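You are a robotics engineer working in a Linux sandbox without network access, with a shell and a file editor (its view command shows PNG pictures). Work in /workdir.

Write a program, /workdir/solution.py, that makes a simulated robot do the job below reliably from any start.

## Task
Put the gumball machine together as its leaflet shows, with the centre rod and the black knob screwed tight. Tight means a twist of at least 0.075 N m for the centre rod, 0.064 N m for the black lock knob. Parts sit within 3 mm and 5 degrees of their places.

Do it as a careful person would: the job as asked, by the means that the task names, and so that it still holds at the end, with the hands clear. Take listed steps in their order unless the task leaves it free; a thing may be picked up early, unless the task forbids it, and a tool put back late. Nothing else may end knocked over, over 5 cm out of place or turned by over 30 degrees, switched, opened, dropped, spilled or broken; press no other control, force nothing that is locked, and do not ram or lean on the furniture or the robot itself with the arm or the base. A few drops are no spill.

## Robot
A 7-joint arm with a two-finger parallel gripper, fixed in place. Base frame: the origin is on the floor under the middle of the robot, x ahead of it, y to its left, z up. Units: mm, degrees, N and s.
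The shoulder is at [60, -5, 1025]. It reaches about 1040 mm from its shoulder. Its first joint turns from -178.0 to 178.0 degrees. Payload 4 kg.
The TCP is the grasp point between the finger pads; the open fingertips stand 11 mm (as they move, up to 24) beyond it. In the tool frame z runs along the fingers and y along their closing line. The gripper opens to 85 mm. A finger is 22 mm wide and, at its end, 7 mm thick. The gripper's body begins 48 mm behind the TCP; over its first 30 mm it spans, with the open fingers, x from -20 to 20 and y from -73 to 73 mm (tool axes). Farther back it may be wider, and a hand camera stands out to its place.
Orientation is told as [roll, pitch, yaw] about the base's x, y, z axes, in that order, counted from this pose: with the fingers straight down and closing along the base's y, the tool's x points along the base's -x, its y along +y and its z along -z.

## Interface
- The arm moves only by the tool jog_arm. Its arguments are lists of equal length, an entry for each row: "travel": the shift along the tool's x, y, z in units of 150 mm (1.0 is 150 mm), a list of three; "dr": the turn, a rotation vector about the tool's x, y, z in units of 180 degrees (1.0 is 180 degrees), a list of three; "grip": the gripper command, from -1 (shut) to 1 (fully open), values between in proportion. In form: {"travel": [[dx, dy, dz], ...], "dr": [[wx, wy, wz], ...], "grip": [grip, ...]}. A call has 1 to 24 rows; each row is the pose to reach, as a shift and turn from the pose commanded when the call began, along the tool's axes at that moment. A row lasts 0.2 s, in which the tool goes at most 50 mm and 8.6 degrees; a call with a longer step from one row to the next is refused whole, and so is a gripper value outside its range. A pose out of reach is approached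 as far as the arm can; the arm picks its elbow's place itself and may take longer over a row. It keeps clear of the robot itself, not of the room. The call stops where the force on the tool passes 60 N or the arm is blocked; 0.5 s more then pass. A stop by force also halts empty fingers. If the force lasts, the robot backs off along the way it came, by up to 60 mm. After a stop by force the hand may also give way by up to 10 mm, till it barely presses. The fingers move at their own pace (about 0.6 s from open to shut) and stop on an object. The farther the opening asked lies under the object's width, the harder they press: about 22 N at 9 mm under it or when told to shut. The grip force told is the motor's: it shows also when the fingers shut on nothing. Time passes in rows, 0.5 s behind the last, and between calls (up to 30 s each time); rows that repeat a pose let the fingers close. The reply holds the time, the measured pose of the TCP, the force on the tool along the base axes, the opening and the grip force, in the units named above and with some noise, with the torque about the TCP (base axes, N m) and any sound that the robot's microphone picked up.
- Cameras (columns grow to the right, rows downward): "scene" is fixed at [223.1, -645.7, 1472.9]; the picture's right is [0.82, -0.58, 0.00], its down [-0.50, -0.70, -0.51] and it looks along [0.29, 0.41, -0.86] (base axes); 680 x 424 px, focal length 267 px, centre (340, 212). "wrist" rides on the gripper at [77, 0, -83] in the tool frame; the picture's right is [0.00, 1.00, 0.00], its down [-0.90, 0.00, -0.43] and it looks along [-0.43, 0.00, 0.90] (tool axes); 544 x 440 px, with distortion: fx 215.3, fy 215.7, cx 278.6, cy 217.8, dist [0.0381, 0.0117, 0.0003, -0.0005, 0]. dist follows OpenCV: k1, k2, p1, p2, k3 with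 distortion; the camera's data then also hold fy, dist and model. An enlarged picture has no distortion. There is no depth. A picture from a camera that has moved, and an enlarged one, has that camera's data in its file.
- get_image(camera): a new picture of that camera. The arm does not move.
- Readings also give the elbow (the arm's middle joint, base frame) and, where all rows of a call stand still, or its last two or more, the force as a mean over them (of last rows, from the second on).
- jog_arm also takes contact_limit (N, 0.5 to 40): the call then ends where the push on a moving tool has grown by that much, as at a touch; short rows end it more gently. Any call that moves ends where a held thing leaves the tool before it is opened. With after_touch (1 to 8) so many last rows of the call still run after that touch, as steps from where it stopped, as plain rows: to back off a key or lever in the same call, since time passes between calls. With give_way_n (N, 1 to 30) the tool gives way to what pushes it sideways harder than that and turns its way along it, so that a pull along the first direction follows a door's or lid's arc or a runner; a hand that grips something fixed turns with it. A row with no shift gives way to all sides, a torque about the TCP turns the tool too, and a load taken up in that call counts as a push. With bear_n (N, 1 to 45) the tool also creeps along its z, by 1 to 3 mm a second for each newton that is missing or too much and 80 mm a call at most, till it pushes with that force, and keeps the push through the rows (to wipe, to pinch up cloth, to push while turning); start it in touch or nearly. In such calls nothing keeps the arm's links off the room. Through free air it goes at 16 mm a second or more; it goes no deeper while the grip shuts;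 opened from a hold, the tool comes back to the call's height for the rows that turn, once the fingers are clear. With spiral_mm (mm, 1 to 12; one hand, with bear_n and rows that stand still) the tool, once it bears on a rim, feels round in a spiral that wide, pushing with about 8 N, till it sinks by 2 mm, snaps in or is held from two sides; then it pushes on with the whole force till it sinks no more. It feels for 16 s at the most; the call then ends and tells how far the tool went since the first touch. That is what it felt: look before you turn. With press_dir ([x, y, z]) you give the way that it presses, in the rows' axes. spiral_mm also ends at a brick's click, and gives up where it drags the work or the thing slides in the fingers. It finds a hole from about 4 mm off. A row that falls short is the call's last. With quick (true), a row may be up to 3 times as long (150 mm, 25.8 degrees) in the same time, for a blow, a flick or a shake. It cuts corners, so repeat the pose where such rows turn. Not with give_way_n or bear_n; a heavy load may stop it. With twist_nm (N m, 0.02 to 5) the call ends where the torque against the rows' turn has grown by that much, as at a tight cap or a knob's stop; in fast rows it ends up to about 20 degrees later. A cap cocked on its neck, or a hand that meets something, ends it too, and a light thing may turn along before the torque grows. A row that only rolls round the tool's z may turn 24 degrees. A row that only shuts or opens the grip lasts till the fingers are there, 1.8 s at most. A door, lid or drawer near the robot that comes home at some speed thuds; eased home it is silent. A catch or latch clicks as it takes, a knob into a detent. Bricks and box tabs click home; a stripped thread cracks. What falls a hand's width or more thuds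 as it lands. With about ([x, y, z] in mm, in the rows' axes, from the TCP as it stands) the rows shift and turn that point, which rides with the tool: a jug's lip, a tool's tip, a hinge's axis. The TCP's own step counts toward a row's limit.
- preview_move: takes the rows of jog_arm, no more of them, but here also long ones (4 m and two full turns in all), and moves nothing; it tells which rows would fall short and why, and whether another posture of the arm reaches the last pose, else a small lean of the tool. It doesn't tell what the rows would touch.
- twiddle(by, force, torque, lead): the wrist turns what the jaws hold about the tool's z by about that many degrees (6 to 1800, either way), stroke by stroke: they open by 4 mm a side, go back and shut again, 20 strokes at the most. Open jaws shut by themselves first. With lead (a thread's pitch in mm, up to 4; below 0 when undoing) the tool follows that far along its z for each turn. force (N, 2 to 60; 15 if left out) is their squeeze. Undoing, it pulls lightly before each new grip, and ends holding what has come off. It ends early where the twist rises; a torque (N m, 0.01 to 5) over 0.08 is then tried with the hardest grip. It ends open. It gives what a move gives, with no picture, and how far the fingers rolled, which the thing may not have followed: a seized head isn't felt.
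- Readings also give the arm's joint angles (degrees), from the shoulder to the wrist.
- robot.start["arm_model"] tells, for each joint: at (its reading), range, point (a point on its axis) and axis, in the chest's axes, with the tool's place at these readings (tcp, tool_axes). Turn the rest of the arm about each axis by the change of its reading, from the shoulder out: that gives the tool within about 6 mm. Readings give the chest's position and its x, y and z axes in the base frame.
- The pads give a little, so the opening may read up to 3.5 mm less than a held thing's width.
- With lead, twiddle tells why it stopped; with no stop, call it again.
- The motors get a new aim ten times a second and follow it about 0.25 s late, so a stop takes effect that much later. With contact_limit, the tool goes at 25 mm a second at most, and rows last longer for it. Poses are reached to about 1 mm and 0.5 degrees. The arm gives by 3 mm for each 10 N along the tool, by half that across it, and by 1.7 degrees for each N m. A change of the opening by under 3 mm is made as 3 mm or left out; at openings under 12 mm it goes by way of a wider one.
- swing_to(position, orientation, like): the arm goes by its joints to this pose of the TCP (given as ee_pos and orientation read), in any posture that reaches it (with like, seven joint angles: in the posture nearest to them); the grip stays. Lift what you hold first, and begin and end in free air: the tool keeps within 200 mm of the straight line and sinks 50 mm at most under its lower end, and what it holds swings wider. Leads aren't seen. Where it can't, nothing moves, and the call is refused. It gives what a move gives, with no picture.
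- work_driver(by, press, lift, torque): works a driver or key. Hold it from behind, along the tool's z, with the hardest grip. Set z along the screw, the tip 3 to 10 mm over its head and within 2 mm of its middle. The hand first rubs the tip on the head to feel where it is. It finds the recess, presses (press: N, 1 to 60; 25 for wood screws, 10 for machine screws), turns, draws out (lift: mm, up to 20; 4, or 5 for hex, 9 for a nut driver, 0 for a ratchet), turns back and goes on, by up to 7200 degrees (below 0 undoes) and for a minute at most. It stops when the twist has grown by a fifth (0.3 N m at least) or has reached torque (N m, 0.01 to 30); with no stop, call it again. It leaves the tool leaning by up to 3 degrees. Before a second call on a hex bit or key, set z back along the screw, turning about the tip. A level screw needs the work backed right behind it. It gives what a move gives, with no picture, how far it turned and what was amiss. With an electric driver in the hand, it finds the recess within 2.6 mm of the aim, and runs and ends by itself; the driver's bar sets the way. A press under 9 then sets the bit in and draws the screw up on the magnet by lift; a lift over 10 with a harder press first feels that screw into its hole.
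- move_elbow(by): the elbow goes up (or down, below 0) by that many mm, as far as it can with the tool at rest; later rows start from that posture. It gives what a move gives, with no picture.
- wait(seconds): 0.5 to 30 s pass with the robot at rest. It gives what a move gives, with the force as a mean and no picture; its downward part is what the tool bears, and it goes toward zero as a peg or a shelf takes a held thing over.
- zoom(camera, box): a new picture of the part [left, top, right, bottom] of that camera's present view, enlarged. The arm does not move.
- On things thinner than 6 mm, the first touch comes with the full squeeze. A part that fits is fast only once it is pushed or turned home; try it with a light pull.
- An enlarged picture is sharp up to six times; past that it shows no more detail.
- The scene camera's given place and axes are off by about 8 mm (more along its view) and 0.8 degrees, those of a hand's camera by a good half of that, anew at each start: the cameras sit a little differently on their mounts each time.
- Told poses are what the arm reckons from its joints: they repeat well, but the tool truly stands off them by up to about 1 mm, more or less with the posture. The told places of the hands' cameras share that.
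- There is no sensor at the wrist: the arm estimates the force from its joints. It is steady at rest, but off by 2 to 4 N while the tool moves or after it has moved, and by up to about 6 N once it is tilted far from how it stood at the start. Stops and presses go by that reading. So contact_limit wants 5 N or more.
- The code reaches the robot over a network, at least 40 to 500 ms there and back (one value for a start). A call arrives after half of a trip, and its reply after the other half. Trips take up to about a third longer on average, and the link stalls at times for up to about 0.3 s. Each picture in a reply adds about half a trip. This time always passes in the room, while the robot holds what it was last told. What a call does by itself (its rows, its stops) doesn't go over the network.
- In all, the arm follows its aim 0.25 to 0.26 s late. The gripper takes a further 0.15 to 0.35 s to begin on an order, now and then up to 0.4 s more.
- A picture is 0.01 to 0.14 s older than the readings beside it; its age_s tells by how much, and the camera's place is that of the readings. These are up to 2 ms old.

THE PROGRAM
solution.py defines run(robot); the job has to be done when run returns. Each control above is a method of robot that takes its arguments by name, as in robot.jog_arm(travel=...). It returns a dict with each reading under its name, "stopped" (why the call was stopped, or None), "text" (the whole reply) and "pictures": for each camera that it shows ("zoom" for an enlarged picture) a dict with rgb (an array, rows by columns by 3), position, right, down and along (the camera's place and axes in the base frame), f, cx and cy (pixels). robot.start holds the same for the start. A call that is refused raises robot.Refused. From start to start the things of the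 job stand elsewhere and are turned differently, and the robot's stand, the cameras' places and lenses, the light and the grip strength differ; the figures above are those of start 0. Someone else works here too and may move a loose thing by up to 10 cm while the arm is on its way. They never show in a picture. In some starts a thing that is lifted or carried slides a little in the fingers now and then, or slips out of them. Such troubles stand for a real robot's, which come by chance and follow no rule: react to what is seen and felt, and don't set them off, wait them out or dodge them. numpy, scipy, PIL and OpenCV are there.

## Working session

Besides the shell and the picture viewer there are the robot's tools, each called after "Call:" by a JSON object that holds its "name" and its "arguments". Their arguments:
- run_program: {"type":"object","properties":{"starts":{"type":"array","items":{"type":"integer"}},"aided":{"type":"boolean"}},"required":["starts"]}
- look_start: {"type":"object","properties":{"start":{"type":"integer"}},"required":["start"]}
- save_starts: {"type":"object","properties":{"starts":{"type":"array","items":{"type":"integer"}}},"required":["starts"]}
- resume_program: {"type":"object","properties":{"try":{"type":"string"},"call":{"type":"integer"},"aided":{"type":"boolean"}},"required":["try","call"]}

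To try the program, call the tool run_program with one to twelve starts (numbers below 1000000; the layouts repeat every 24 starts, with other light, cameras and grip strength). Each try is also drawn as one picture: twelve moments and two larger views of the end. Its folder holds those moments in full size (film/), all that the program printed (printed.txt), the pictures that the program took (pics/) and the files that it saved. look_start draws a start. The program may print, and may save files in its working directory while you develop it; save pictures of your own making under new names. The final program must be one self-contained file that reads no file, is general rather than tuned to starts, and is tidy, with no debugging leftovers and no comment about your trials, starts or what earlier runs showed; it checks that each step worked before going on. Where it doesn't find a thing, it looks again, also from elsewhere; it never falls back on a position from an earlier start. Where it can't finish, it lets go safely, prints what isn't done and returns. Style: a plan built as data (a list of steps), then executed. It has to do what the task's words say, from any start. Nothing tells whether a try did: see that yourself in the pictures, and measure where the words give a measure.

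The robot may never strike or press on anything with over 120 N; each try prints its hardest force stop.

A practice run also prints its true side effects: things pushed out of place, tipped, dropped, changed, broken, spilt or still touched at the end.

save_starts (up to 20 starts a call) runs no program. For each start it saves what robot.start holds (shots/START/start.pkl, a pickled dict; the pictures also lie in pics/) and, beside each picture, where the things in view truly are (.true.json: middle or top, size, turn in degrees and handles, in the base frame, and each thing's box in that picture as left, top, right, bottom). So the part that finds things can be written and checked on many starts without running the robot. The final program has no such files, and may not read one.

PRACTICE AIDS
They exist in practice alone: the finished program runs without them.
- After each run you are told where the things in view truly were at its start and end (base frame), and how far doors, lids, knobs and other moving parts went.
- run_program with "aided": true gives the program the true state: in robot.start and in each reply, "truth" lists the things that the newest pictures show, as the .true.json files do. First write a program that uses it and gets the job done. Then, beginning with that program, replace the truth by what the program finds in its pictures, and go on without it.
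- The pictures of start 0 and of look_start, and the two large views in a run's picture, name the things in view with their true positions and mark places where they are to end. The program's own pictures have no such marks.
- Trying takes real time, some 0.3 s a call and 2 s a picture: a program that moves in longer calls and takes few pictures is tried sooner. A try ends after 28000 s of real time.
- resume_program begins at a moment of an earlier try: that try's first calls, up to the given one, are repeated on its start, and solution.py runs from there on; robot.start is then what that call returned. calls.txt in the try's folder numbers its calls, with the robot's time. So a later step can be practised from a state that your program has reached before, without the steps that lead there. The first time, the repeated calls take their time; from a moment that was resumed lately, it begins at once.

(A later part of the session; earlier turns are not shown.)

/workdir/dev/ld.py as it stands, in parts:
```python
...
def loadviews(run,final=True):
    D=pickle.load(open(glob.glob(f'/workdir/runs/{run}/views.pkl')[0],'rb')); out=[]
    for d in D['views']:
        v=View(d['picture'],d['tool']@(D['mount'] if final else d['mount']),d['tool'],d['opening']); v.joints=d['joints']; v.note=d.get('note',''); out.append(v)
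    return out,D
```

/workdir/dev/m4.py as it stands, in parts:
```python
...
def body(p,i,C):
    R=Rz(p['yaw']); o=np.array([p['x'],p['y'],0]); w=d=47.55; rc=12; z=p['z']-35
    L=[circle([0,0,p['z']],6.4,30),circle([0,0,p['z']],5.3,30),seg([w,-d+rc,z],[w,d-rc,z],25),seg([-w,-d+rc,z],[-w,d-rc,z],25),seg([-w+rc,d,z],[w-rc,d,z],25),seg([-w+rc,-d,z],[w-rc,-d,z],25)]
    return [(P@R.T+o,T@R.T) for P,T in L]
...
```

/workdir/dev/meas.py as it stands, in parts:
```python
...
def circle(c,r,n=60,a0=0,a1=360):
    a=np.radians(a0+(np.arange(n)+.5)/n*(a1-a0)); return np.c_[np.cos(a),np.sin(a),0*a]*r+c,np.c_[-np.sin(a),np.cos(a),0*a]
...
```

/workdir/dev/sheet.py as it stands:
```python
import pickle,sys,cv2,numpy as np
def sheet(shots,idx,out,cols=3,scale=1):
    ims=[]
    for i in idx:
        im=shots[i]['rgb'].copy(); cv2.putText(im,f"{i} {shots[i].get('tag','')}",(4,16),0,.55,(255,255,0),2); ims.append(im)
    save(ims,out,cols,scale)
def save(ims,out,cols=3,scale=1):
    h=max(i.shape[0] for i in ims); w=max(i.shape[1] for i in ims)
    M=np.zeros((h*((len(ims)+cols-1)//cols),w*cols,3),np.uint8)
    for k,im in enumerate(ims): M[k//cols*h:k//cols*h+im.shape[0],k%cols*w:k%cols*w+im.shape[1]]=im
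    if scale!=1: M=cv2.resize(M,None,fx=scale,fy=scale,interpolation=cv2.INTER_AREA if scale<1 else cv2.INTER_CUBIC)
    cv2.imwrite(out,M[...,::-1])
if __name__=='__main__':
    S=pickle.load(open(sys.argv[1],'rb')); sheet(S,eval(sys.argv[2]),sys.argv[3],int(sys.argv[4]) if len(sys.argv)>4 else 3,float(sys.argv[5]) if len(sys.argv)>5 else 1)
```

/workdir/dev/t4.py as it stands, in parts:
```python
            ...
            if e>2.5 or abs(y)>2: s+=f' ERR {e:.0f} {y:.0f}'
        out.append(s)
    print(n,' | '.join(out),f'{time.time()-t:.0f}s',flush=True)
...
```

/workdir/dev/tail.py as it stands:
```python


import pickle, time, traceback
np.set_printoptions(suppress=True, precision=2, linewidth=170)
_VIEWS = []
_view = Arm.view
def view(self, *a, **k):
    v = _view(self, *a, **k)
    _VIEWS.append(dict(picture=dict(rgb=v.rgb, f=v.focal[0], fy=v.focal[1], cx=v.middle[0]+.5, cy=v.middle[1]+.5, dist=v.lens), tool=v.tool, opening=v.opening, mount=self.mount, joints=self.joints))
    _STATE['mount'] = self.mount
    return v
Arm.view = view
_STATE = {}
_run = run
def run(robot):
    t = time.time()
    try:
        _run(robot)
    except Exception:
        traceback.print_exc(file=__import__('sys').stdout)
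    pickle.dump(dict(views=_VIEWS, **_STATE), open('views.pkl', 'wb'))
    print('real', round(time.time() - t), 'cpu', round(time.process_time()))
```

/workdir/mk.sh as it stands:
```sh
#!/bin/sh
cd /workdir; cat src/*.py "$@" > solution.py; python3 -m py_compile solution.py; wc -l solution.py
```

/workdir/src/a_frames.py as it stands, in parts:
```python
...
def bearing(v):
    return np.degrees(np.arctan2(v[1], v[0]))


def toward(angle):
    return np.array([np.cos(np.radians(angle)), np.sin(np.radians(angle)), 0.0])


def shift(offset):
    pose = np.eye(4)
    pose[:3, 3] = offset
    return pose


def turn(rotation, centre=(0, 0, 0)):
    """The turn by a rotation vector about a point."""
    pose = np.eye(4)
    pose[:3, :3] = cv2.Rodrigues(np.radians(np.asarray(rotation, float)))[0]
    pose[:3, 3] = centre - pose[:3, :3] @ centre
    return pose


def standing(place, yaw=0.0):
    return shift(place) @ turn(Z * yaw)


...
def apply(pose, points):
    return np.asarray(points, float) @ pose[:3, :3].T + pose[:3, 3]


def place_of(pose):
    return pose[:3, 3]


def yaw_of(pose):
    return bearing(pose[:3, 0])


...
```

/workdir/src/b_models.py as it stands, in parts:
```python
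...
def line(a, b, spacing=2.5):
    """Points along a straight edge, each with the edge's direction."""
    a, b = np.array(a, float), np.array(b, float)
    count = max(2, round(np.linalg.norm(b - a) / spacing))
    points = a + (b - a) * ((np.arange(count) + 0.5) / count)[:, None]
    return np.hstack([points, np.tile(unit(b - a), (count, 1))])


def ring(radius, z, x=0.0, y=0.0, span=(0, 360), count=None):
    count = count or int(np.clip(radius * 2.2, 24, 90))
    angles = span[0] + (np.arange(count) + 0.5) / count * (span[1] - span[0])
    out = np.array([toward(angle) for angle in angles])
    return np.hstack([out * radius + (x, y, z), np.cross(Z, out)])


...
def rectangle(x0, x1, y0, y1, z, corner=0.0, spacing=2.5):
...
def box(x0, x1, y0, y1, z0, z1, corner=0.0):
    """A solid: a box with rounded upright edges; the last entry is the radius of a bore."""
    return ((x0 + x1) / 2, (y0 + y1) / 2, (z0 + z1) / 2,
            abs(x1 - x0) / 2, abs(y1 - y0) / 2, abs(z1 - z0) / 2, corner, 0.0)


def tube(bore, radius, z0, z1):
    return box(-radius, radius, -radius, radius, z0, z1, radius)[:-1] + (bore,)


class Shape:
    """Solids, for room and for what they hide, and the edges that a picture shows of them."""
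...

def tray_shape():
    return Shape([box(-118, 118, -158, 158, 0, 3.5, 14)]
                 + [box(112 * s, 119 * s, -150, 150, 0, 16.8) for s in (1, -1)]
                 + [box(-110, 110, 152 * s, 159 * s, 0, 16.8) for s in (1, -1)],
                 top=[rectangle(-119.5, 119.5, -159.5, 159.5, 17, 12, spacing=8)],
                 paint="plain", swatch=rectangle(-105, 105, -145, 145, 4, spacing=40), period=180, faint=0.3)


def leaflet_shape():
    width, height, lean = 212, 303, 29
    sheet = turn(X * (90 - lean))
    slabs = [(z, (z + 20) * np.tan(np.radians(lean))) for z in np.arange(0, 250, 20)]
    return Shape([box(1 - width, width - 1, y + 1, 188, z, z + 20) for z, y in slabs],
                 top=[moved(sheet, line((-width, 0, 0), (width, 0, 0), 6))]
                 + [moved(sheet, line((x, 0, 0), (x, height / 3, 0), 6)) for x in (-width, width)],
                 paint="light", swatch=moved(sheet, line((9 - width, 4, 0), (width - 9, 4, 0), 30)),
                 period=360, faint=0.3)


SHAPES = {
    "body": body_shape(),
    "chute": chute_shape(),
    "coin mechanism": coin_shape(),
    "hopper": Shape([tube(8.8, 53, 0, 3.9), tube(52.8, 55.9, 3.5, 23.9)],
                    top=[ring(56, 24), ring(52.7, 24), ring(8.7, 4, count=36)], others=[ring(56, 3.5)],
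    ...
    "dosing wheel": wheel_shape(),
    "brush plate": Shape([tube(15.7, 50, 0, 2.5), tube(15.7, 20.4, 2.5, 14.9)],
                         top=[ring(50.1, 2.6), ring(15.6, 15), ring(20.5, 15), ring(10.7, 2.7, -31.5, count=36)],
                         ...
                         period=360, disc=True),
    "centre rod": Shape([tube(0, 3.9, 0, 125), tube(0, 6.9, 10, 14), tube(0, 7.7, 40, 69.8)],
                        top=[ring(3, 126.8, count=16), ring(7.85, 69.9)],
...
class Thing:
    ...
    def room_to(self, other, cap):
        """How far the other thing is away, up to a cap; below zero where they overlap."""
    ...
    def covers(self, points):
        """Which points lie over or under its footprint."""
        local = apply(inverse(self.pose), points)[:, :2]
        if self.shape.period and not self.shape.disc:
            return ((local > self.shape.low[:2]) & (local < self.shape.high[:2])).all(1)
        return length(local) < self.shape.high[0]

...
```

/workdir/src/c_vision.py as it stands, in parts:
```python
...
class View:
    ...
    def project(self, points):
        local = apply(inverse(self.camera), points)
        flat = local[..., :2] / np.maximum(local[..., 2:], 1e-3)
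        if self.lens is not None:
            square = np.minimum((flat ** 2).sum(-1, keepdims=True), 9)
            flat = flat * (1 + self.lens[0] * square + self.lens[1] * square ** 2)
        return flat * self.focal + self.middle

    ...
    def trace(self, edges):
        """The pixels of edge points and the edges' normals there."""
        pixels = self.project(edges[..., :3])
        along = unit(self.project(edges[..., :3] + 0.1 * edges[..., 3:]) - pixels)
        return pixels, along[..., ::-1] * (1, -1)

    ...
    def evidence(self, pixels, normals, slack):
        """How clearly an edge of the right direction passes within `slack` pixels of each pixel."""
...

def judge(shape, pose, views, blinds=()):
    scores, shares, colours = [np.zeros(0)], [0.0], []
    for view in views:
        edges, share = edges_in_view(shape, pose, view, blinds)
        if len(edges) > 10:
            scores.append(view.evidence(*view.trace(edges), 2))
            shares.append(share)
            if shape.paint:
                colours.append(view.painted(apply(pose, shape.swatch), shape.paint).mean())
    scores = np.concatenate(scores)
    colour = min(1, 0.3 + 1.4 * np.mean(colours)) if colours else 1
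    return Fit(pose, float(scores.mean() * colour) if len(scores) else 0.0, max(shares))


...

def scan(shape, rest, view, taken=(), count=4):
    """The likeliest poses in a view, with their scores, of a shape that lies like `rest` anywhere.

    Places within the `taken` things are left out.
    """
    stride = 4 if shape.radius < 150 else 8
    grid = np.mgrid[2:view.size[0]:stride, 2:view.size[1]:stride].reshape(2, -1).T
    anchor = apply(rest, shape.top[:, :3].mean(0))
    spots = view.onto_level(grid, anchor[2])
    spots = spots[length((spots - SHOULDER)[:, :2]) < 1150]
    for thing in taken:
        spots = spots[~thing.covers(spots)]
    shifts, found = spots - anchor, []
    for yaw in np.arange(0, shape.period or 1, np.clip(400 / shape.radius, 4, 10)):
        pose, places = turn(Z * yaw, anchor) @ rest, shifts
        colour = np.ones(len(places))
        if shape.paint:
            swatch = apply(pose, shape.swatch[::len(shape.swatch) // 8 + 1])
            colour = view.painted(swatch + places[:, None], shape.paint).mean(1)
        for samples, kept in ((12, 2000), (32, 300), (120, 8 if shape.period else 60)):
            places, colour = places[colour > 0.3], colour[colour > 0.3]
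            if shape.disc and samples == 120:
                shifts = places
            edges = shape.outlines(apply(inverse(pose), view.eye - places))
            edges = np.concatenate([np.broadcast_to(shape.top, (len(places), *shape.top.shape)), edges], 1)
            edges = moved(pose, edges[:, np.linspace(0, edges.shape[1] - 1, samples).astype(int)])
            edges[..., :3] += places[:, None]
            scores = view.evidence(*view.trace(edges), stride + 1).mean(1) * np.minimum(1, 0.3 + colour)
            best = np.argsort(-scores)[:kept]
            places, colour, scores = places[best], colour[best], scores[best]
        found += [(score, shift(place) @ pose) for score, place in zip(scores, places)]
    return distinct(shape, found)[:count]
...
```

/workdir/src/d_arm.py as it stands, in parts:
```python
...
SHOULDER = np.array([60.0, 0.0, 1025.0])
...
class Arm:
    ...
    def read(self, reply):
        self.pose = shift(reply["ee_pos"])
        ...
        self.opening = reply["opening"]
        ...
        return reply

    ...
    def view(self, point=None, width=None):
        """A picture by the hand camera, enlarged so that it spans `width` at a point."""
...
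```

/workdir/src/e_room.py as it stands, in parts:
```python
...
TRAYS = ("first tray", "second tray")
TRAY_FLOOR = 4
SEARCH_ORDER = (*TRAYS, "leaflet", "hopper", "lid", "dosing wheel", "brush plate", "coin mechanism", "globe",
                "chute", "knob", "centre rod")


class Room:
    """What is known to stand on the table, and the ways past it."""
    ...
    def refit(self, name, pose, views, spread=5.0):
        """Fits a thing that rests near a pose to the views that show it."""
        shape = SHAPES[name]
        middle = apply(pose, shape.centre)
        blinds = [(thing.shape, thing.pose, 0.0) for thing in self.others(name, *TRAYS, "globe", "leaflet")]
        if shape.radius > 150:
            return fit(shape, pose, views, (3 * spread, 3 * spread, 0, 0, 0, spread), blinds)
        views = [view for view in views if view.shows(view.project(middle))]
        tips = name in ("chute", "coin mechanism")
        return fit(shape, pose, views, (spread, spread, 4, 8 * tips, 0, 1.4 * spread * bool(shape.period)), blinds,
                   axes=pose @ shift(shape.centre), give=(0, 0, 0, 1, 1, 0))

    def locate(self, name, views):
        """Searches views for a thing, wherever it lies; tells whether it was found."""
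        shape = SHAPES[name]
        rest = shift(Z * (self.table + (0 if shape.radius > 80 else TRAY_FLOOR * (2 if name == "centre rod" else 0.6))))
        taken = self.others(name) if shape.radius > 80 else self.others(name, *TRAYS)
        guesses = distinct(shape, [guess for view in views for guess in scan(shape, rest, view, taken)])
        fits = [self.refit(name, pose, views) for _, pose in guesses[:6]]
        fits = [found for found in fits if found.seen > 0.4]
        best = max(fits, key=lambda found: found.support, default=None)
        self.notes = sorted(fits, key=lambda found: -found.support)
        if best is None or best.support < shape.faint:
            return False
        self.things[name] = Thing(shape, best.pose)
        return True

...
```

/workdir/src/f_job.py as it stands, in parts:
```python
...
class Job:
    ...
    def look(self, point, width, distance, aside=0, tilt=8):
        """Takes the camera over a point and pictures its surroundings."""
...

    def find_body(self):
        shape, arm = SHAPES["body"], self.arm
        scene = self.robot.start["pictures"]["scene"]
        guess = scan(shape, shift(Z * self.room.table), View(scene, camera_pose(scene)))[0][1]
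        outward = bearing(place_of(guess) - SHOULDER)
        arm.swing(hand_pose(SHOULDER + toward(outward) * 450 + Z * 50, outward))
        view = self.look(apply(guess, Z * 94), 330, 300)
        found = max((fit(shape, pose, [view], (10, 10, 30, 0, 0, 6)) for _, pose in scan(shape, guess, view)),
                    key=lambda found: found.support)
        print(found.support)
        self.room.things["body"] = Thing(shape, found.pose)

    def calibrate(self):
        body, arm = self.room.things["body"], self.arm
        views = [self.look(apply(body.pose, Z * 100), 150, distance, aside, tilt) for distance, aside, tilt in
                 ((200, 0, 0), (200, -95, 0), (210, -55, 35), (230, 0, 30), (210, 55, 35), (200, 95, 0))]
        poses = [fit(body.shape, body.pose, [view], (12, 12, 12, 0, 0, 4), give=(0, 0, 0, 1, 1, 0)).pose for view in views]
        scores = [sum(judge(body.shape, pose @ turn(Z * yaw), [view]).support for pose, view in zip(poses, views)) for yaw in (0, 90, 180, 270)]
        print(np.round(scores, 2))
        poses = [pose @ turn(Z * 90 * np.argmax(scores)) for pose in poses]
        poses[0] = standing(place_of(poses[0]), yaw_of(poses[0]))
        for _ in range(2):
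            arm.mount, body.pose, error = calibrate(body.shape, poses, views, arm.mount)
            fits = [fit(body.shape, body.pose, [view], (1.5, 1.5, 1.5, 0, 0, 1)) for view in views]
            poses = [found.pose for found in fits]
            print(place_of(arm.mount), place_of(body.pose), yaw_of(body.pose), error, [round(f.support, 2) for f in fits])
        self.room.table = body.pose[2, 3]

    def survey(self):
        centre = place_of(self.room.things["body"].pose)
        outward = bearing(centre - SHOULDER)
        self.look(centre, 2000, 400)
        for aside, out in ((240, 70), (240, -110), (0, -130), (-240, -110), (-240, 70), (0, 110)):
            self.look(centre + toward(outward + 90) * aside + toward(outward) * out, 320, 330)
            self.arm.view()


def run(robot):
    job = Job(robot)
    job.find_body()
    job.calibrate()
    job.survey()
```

View /workdir/tmp/a.png

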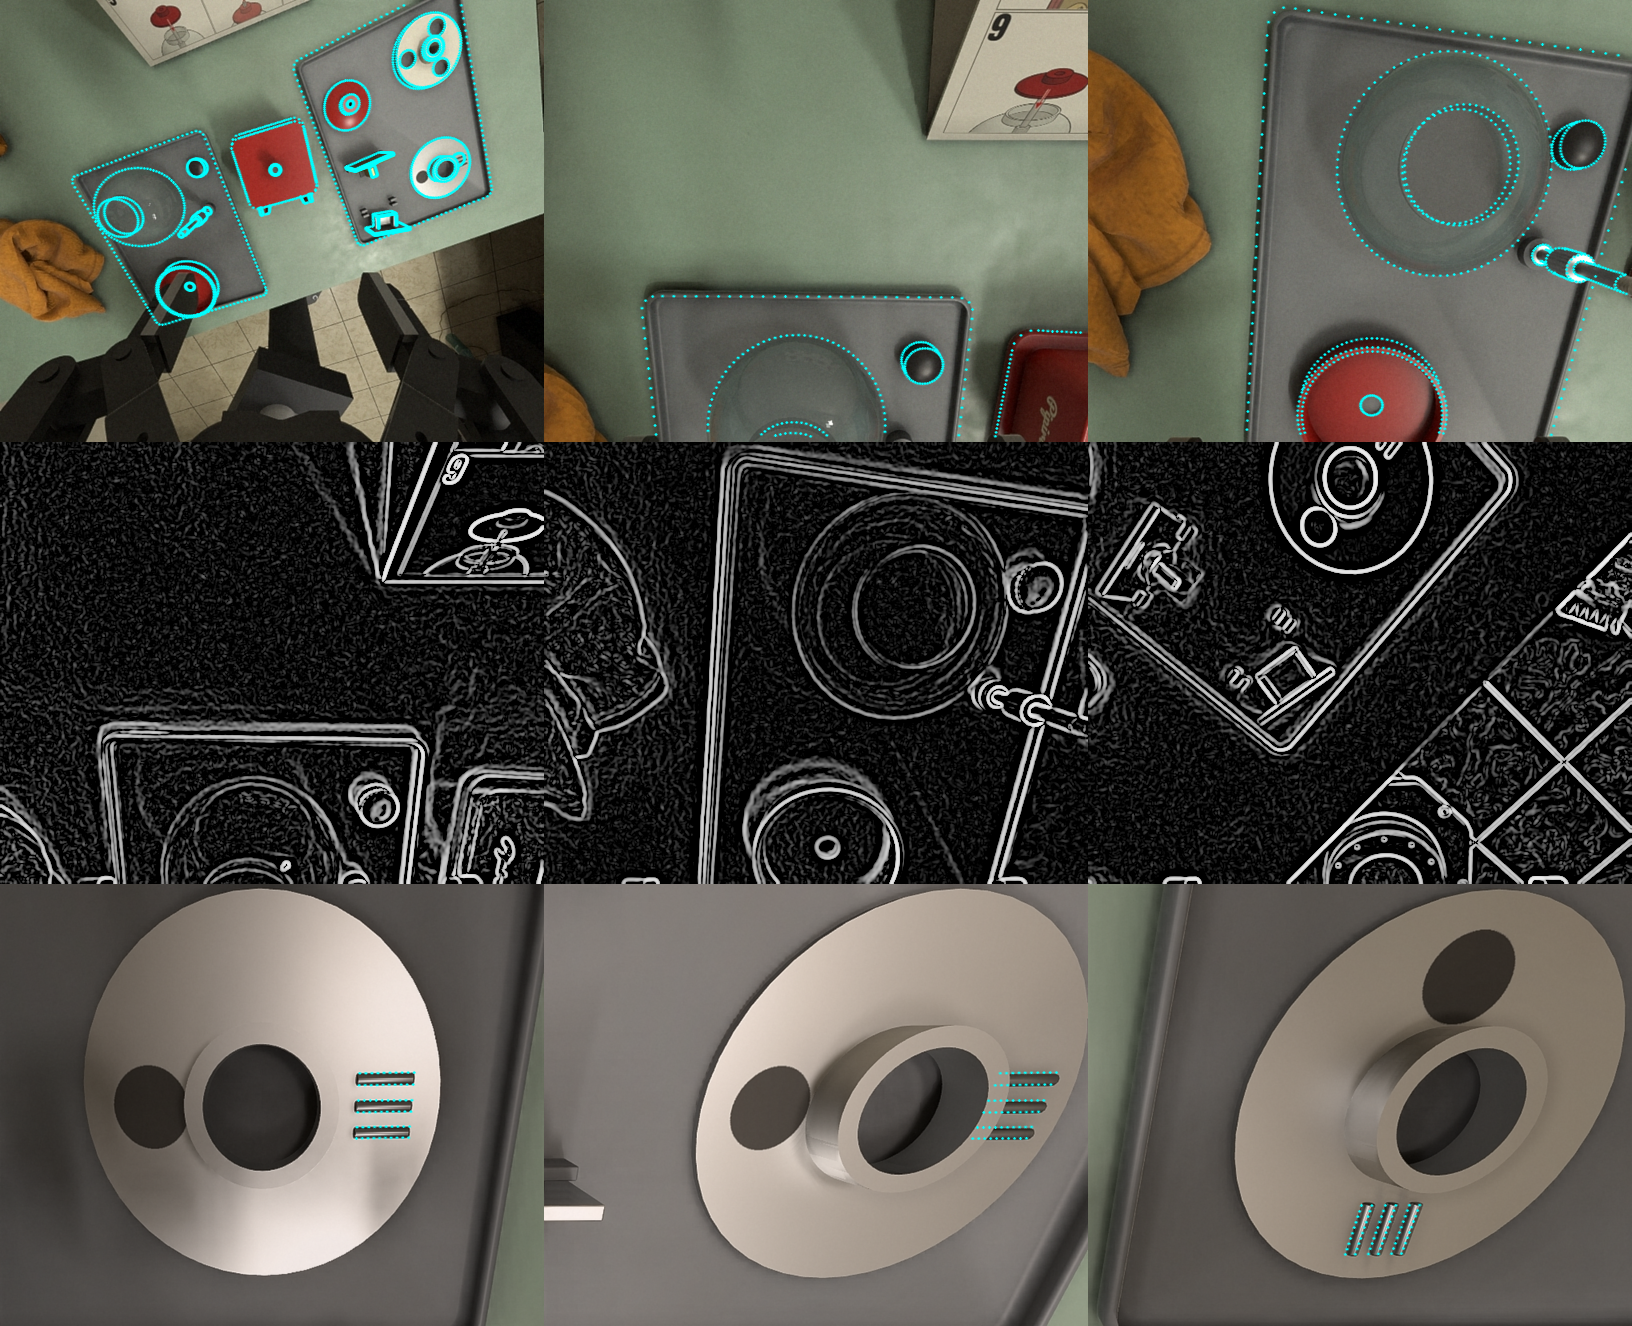

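```bash
cd /workdir; python3 - <<'E'
s=open('src/b_models.py').read()
a=s.index('    "brush plate": Shape('); b=s.index('    "centre rod": Shape(')
s=s[:a]+'    "brush plate": plate_shape(),\n'+s[b:]
s=s.replace('def tray_shape():','''def plate_shape():
    springs = [line((27, y + side, 3.7), (42, y + side, 3.7)) for y in (-7, 0, 7) for side in (-1.5, 1.5)]
    return Shape([tube(15.7, 50, 0, 2.5), tube(15.7, 20.4, 2.5, 14.9), box(26, 43, -8, 8, 2.5, 3.5)],
                 top=[ring(50.1, 2.6), ring(15.6, 15), ring(20.5, 15), ring(10.7, 2.7, -31.5, count=48)],
                 others=[ring(20.5, 2.7), *springs], paint="plain", swatch=ring(46, 3, count=12),
                 period=360, disc=True)


def tray_shape():''')
s=s.replace("top=[rectangle(-119.5, 119.5, -159.5, 159.5, 17, 12, spacing=8)],","top=[rectangle(-119.5, 119.5, -159.5, 159.5, 17, 12, spacing=8)],\n                 others=[rectangle(-113.5, 113.5, -153.5, 153.5, 17, 8, spacing=8)],")
open('src/b_models.py','w').write(s)
s=open('src/c_vision.py').read()
s=s.replace('''    for yaw in np.arange(0, shape.period or 1, np.clip(400 / shape.radius, 4, 10)):''','''    yaws = [0] if shape.disc or not shape.period else np.arange(0, shape.period, np.clip(400 / shape.radius, 4, 10))
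    stages = ((64, 600), (160, 60)) if len(yaws) == 1 else ((16, 2000), (40, 200), (120, 8))
    for yaw in yaws:''')
s=s.replace("for samples, kept in ((12, 2000), (32, 300), (120, 8 if shape.period else 60)):","for samples, kept in stages:")
s=s.replace('''            if shape.disc and samples == 120:
                shifts = places
''','')
s=s.replace('''def scan(''','''def best_turned(shape, pose, views, step, blinds=()):
    """The pose, turned about its own axis by that multiple of a step at which it looks right."""
    turned = [pose @ turn(Z * yaw) for yaw in np.arange(0, shape.period, step)]
    return max(turned, key=lambda pose: judge(shape, pose, views, blinds, 4).support)


def scan(''')
s=s.replace("def judge(shape, pose, views, blinds=()):","def judge(shape, pose, views, blinds=(), slack=2):").replace("view.evidence(*view.trace(edges), 2))","view.evidence(*view.trace(edges), slack))")
open('src/c_vision.py','w').write(s)
s=open('src/e_room.py').read()
s=s.replace('''        fits = [self.refit(name, pose, views) for _, pose in guesses[:6]]
''','''        poses = [pose for _, pose in guesses[:6]]
        if shape.disc:
            poses = [best_turned(shape, self.refit(name, pose, views).pose, views, 8) for pose in poses[:2]]
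        fits = [self.refit(name, pose, views) for pose in poses]
''')
open('src/e_room.py','w').write(s)
s=open('dev/t4.py').read()
s=s.replace("        out.append(s)","        if shape.radius>150: s+=f' {place_of(f.pose)[:2].round()} {yaw_of(f.pose):.0f}'\n        out.append(s)")
open('dev/t4.py','w').write(s)
E
(python3 dev/t4.py 009_start19 009_start1 009_start4 > tmp/o1.txt &  python3 dev/t4.py 009_start6 009_start17 009_start11 > tmp/o2.txt; wait); cat tmp/o1.txt tmp/o2.txt
```

```text
19 first 0.43/0.36 [ 277. -645.] 45 | second 0.36/0.20 [ 578. -337.] 41 | leaflet 0.69/0.37 [ 631. -645.] -133 | hopper 0.72/0.15 | lid 0.77/0.51 | dosing 0.80/0.33 | brush 0.72/0.18 | coin 0.59/0.54 | globe 0.23/0.22 MISS ERR 522 0 | chute 0.56/0.34 | knob 0.65/0.29 | centre 0.53/0.22 94s
1 first 0.41/0.30 [ 134. -685.] 46 | second 0.30/0.20 MISS [ 414. -382.] 41 | leaflet 0.83/0.60 [ 294. -212.] -147 | hopper 0.14/0.13 MISS ERR 438 -0 | lid 0.72/0.28 | dosing 0.77/0.33 | brush 0.71/0.17 | coin 0.49/0.43 | globe 0.37/0.21 | chute 0.63/0.44 | knob 0.61/0.33 | centre 0.45/0.30 92s
4 first 0.42/0.34 [ 287. -647.] 45 | second 0.34/0.19 [ 577. -350.] 45 | leaflet 0.70/0.53 [ 608. -631.] -141 | hopper 0.75/0.32 | lid 0.76/0.26 | dosing 0.78/0.34 | brush 0.74/0.17 | coin 0.59/0.46 | globe 0.25/0.22 MISS ERR 382 -0 | chute 0.63/0.51 | knob 0.61/0.41 | centre 0.31/0.29 MISS ERR 330 -0 87s
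6 first 0.38/0.35 [ 173. -681.] 45 | second 0.35/0.23 [ 500. -403.] 44 | leaflet 0.56/0.39 [ 509. -676.] -128 | hopper 0.62/0.15 | lid 0.70/0.16 | dosing 0.75/0.37 | brush 0.72/0.07 | coin 0.59/0.47 | globe 0.17/0.15 MISS ERR 290 0 | chute 0.46/0.38 | knob 0.56/0.28 | centre 0.46/0.31 91s
17 first 0.40/0.35 [ 160. -660.] 41 | second 0.35/0.23 [ 466. -370.] 46 | leaflet 0.54/0.35 [ 417. -703.] -133 | hopper 0.61/0.13 | lid 0.71/0.16 | dosing 0.76/0.33 | brush 0.72/0.13 | coin 0.57/0.46 | globe 0.17/0.15 MISS ERR 482 0 | chute 0.54/0.34 | knob 0.61/0.27 | centre 0.46/0.28 93s
11 first 0.37/0.27 [ 243. -611.] 46 | second 0.27/0.18 MISS [ 546. -315.] 44 | leaflet 0.58/0.34 [ 620. -546.] -139 | hopper 0.63/0.14 | lid 0.68/0.32 | dosing 0.75/0.32 | brush 0.68/0.17 | coin 0.44/0.35 | globe 0.31/0.23 | chute 0.51/0.44 | knob 0.55/0.44 | centre 0.54/0.25 89s
```

```bash
cd /workdir; python3 - <<'E'
exec(open('/workdir/dev/ld.py').read())
V,_=loadviews('009_start19'); P=pickle.load(open('tmp/room19.pkl','rb'))
R=Room(); R.things={k:Thing(SHAPES[k],p) for k,p in P.items()}
g=SHAPES['globe']
for tk in ((),R.others('globe',*TRAYS)):
    print([(round(float(s),2),place_of(p).round()) for s,p in scan(g,shift(Z*742.4),V[8],tk)])
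print(R.refit('globe',standing((656,-378,744)),V[8::2]))
print({k:t.covers(np.array([[656,-378,800.]])) for k,t in R.things.items()})
# tray rim profile
ims=[]
for run,trs in (('009_start19',[((578,-330),-138),((272,-647),-135)]),('009_start6',[((498,-396),-136),((166,-682),-135)])):
  V,_=loadviews(run)
  for (c,y),i in zip(trs,(8,16)):
    v=V[i]; Pt=standing((*c,740),y); im=cv2.resize(v.rgb,None,fx=2,fy=2,interpolation=cv2.INTER_CUBIC)
    for col,(d,z) in (((255,0,255),(0,17)),((0,255,255),(0,0)),((255,255,0),(8,4))):
        for u in v.project(apply(Pt,rectangle(-120+d,120-d,-160+d,160-d,z,12,spacing=8)[:,:3])): cv2.circle(im,tuple((u*2+.5).astype(int)),1,col,-1)
    ims.append(im[:560,100:900])
save(ims,'tmp/a.png',2)
E
```

```text
[(0.46, array([ 656., -378.,  742.]))]
[(0.46, array([ 656., -378.,  742.]))]
Fit(pose=array([[   1.  ,    0.  ,    0.  ,  655.12],
       [  -0.  ,    1.  ,   -0.  , -378.59],
       [  -0.  ,    0.  ,    1.  ,  745.14],
       [   0.  ,    0.  ,    0.  ,    1.  ]]), support=0.45282917578243514, seen=1.0)
{'body': array([False]), 'first tray': array([False]), 'second tray': array([ True]), 'leaflet': array([False]), 'hopper': array([False]), 'lid': array([False]), 'dosing wheel': array([False]), 'brush plate': array([False]), 'coin mechanism': array([False]), 'chute': array([False]), 'knob': array([False]), 'centre rod': array([False])}
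```

View /workdir/tmp/a.png

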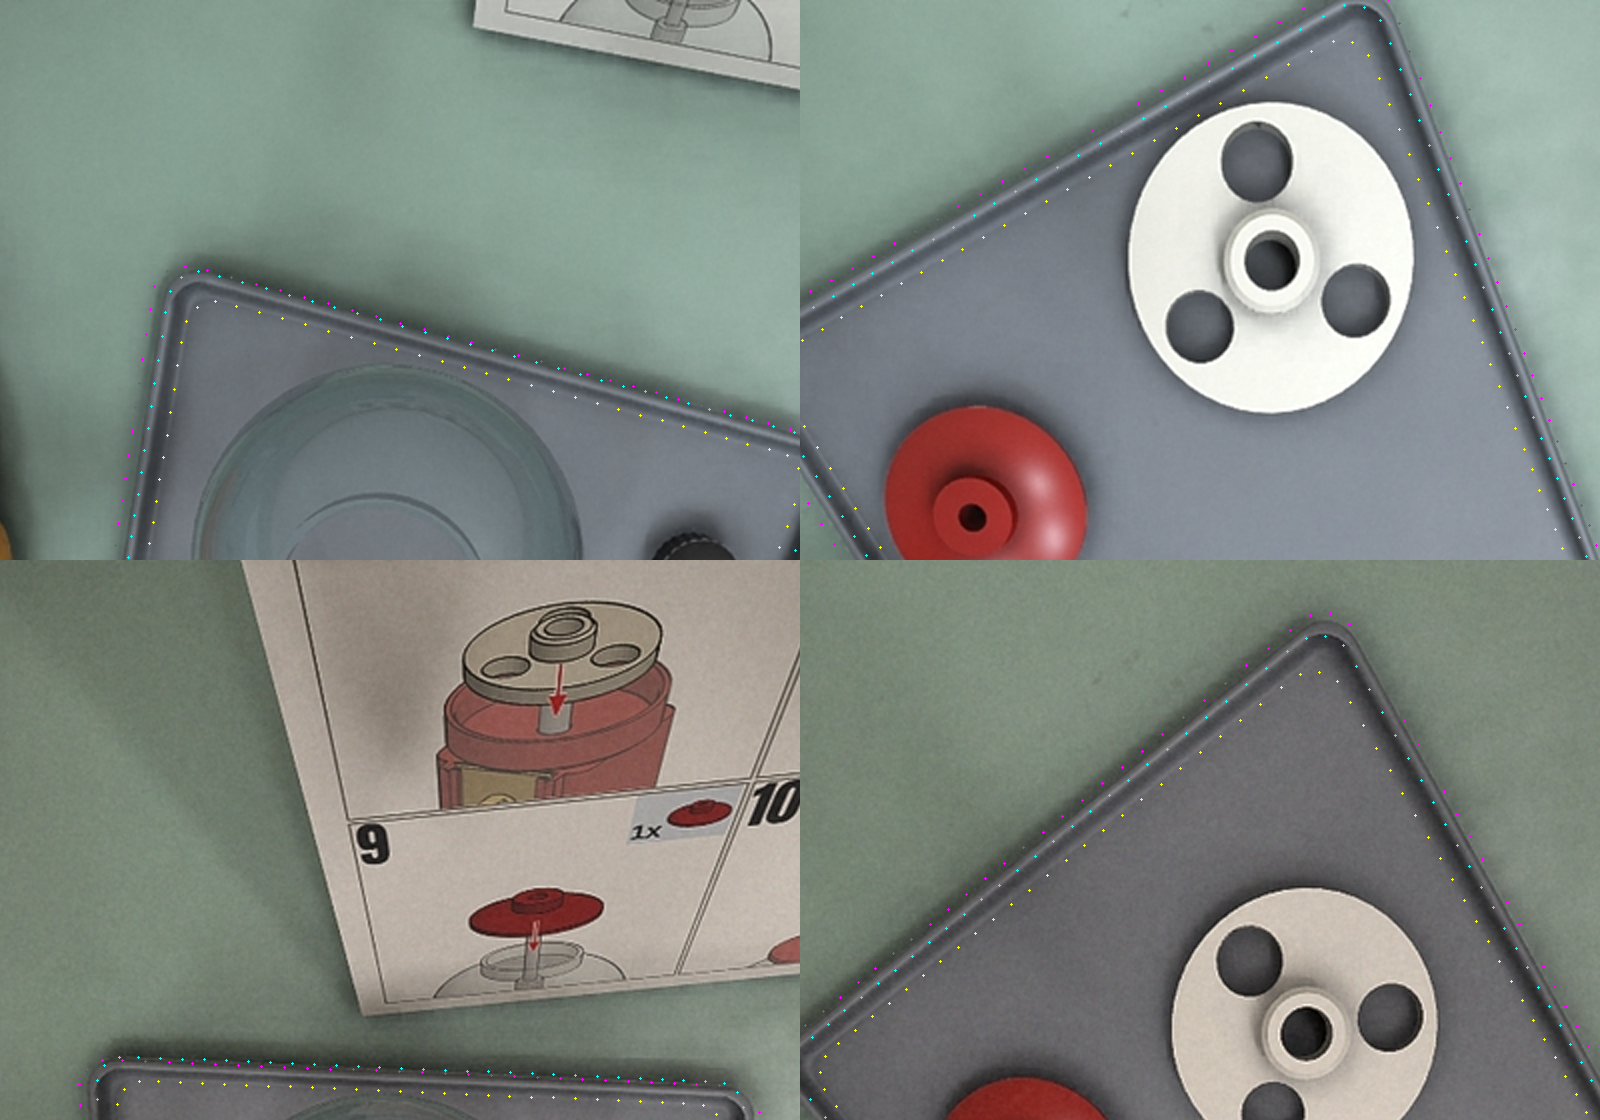

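```bash
cd /workdir; python3 - <<'E'
s=open('src/b_models.py').read()
s=s.replace("-150, 150, 0, 16.8)","-150, 150, 0, 11.5)").replace("159 * s, 0, 16.8)","159 * s, 0, 11.5)")
s=s.replace("rectangle(-119.5, 119.5, -159.5, 159.5, 17, 12, spacing=8)","rectangle(-119.5, 119.5, -159.5, 159.5, 11.6, 12, spacing=8)").replace("rectangle(-113.5, 113.5, -153.5, 153.5, 17, 8, spacing=8)","rectangle(-114.5, 114.5, -154.5, 154.5, 11.6, 8, spacing=8)")
s=s.replace("period=180, faint=0.3)","period=180, faint=0.26)")
s=s.replace("line((x, 0, 0), (x, height / 3, 0), 6))","line((x, 0, 0), (x, height / 3, 0), 2.5))")
open('src/b_models.py','w').write(s)
s=open('src/e_room.py').read()
s=s.replace('''TRAY_FLOOR = 4
SEARCH_ORDER = (*TRAYS, "leaflet", "hopper", "lid", "dosing wheel", "brush plate", "coin mechanism", "globe",
                "chute", "knob", "centre rod")
''','''FURNISHINGS = (*TRAYS, "leaflet")
FRONT_PARTS = ("chute", "coin mechanism")
PLAINEST_FIRST = ("hopper", "lid", "dosing wheel", "brush plate", "coin mechanism", "globe", "chute", "knob",
                  "centre rod")
TRAY_FLOOR = 4
''')
s=s.replace('self.others(name, *TRAYS, "globe", "leaflet")','self.others(name, "globe", *FURNISHINGS)')
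s=s.replace("        if shape.radius > 150:\n            return fit","        if name in FURNISHINGS:\n            return fit")
s=s.replace('tips = name in ("chute", "coin mechanism")','tips = name in FRONT_PARTS')
s=s.replace('''        rest = shift(Z * (self.table + (0 if shape.radius > 80 else TRAY_FLOOR * (2 if name == "centre rod" else 0.6))))
        taken = self.others(name) if shape.radius > 80 else self.others(name, *TRAYS)
''','''        large = name == "body" or name in FURNISHINGS
        rest = shift(Z * (self.table + (0 if large else 8 if name == "centre rod" else 2.5)))
        taken = self.others(name) if large else self.others(name, *TRAYS)
''')
s=s.replace('''        fits = [found for found in fits if found.seen > 0.4]
''','''        fits = [found for found in fits if found.seen > 0.4
                and all(Thing(shape, found.pose).room_to(thing, 0) > -3.4 for thing in taken)]
''')
open('src/e_room.py','w').write(s)
s=open('src/f_job.py').read()
a=s.index('    def survey(self):'); b=s.index('def run(robot)')
s=s[:a]+'''    def survey(self):
        room = self.room
        centre = place_of(room.things["body"].pose)
        outward = bearing(centre - SHOULDER)
        wide = [self.look(centre + toward(outward) * out, 2000, 420, tilt=tilt) for out, tilt in ((60, 28), (-60, 12))]
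        for name in FURNISHINGS:
            note(room, name, room.locate(name, wide))
        trays = [room.things[name] for name in TRAYS if name in room.things]
        along = trays[0].pose[:3, 1]
        spots = [tray.middle + along * step for tray in trays for step in (-75, 75)]
        middle = np.mean(spots, 0)
        spots += [middle + along * step for step in (-130, 130)]
        spots.sort(key=lambda spot: bearing(spot - SHOULDER))
        views = [self.look(spot, 320, 330) for spot in spots]
        for name in PLAINEST_FIRST:
            note(room, name, room.locate(name, views))
        for name in TRAYS:
            room.things[name].pose = room.refit(name, room.things[name].pose, views, 2).pose
        _STATE["things"] = {name: thing.pose for name, thing in room.things.items()}


def note(room, name, ok):
    print(name.split()[0], [round(f.support, 2) for f in room.notes[:2]], "" if ok else "MISS", end=" ")


'''+s[b:]
s=s.replace("        print(found.support)\n","").replace("        print(np.round(scores, 2))\n","")
s=s.replace("            print(place_of(arm.mount), place_of(body.pose), yaw_of(body.pose), error, [round(f.support, 2) for f in fits])\n","")
s=s.replace("        self.room.table = body.pose[2, 3]\n","        self.room.table = body.pose[2, 3]\n        print(round(self.room.table, 1), round(error, 2), end=' ')\n")
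open('src/f_job.py','w').write(s)
E
./mk.sh dev/tail.py
```

```text
1055 solution.py
```

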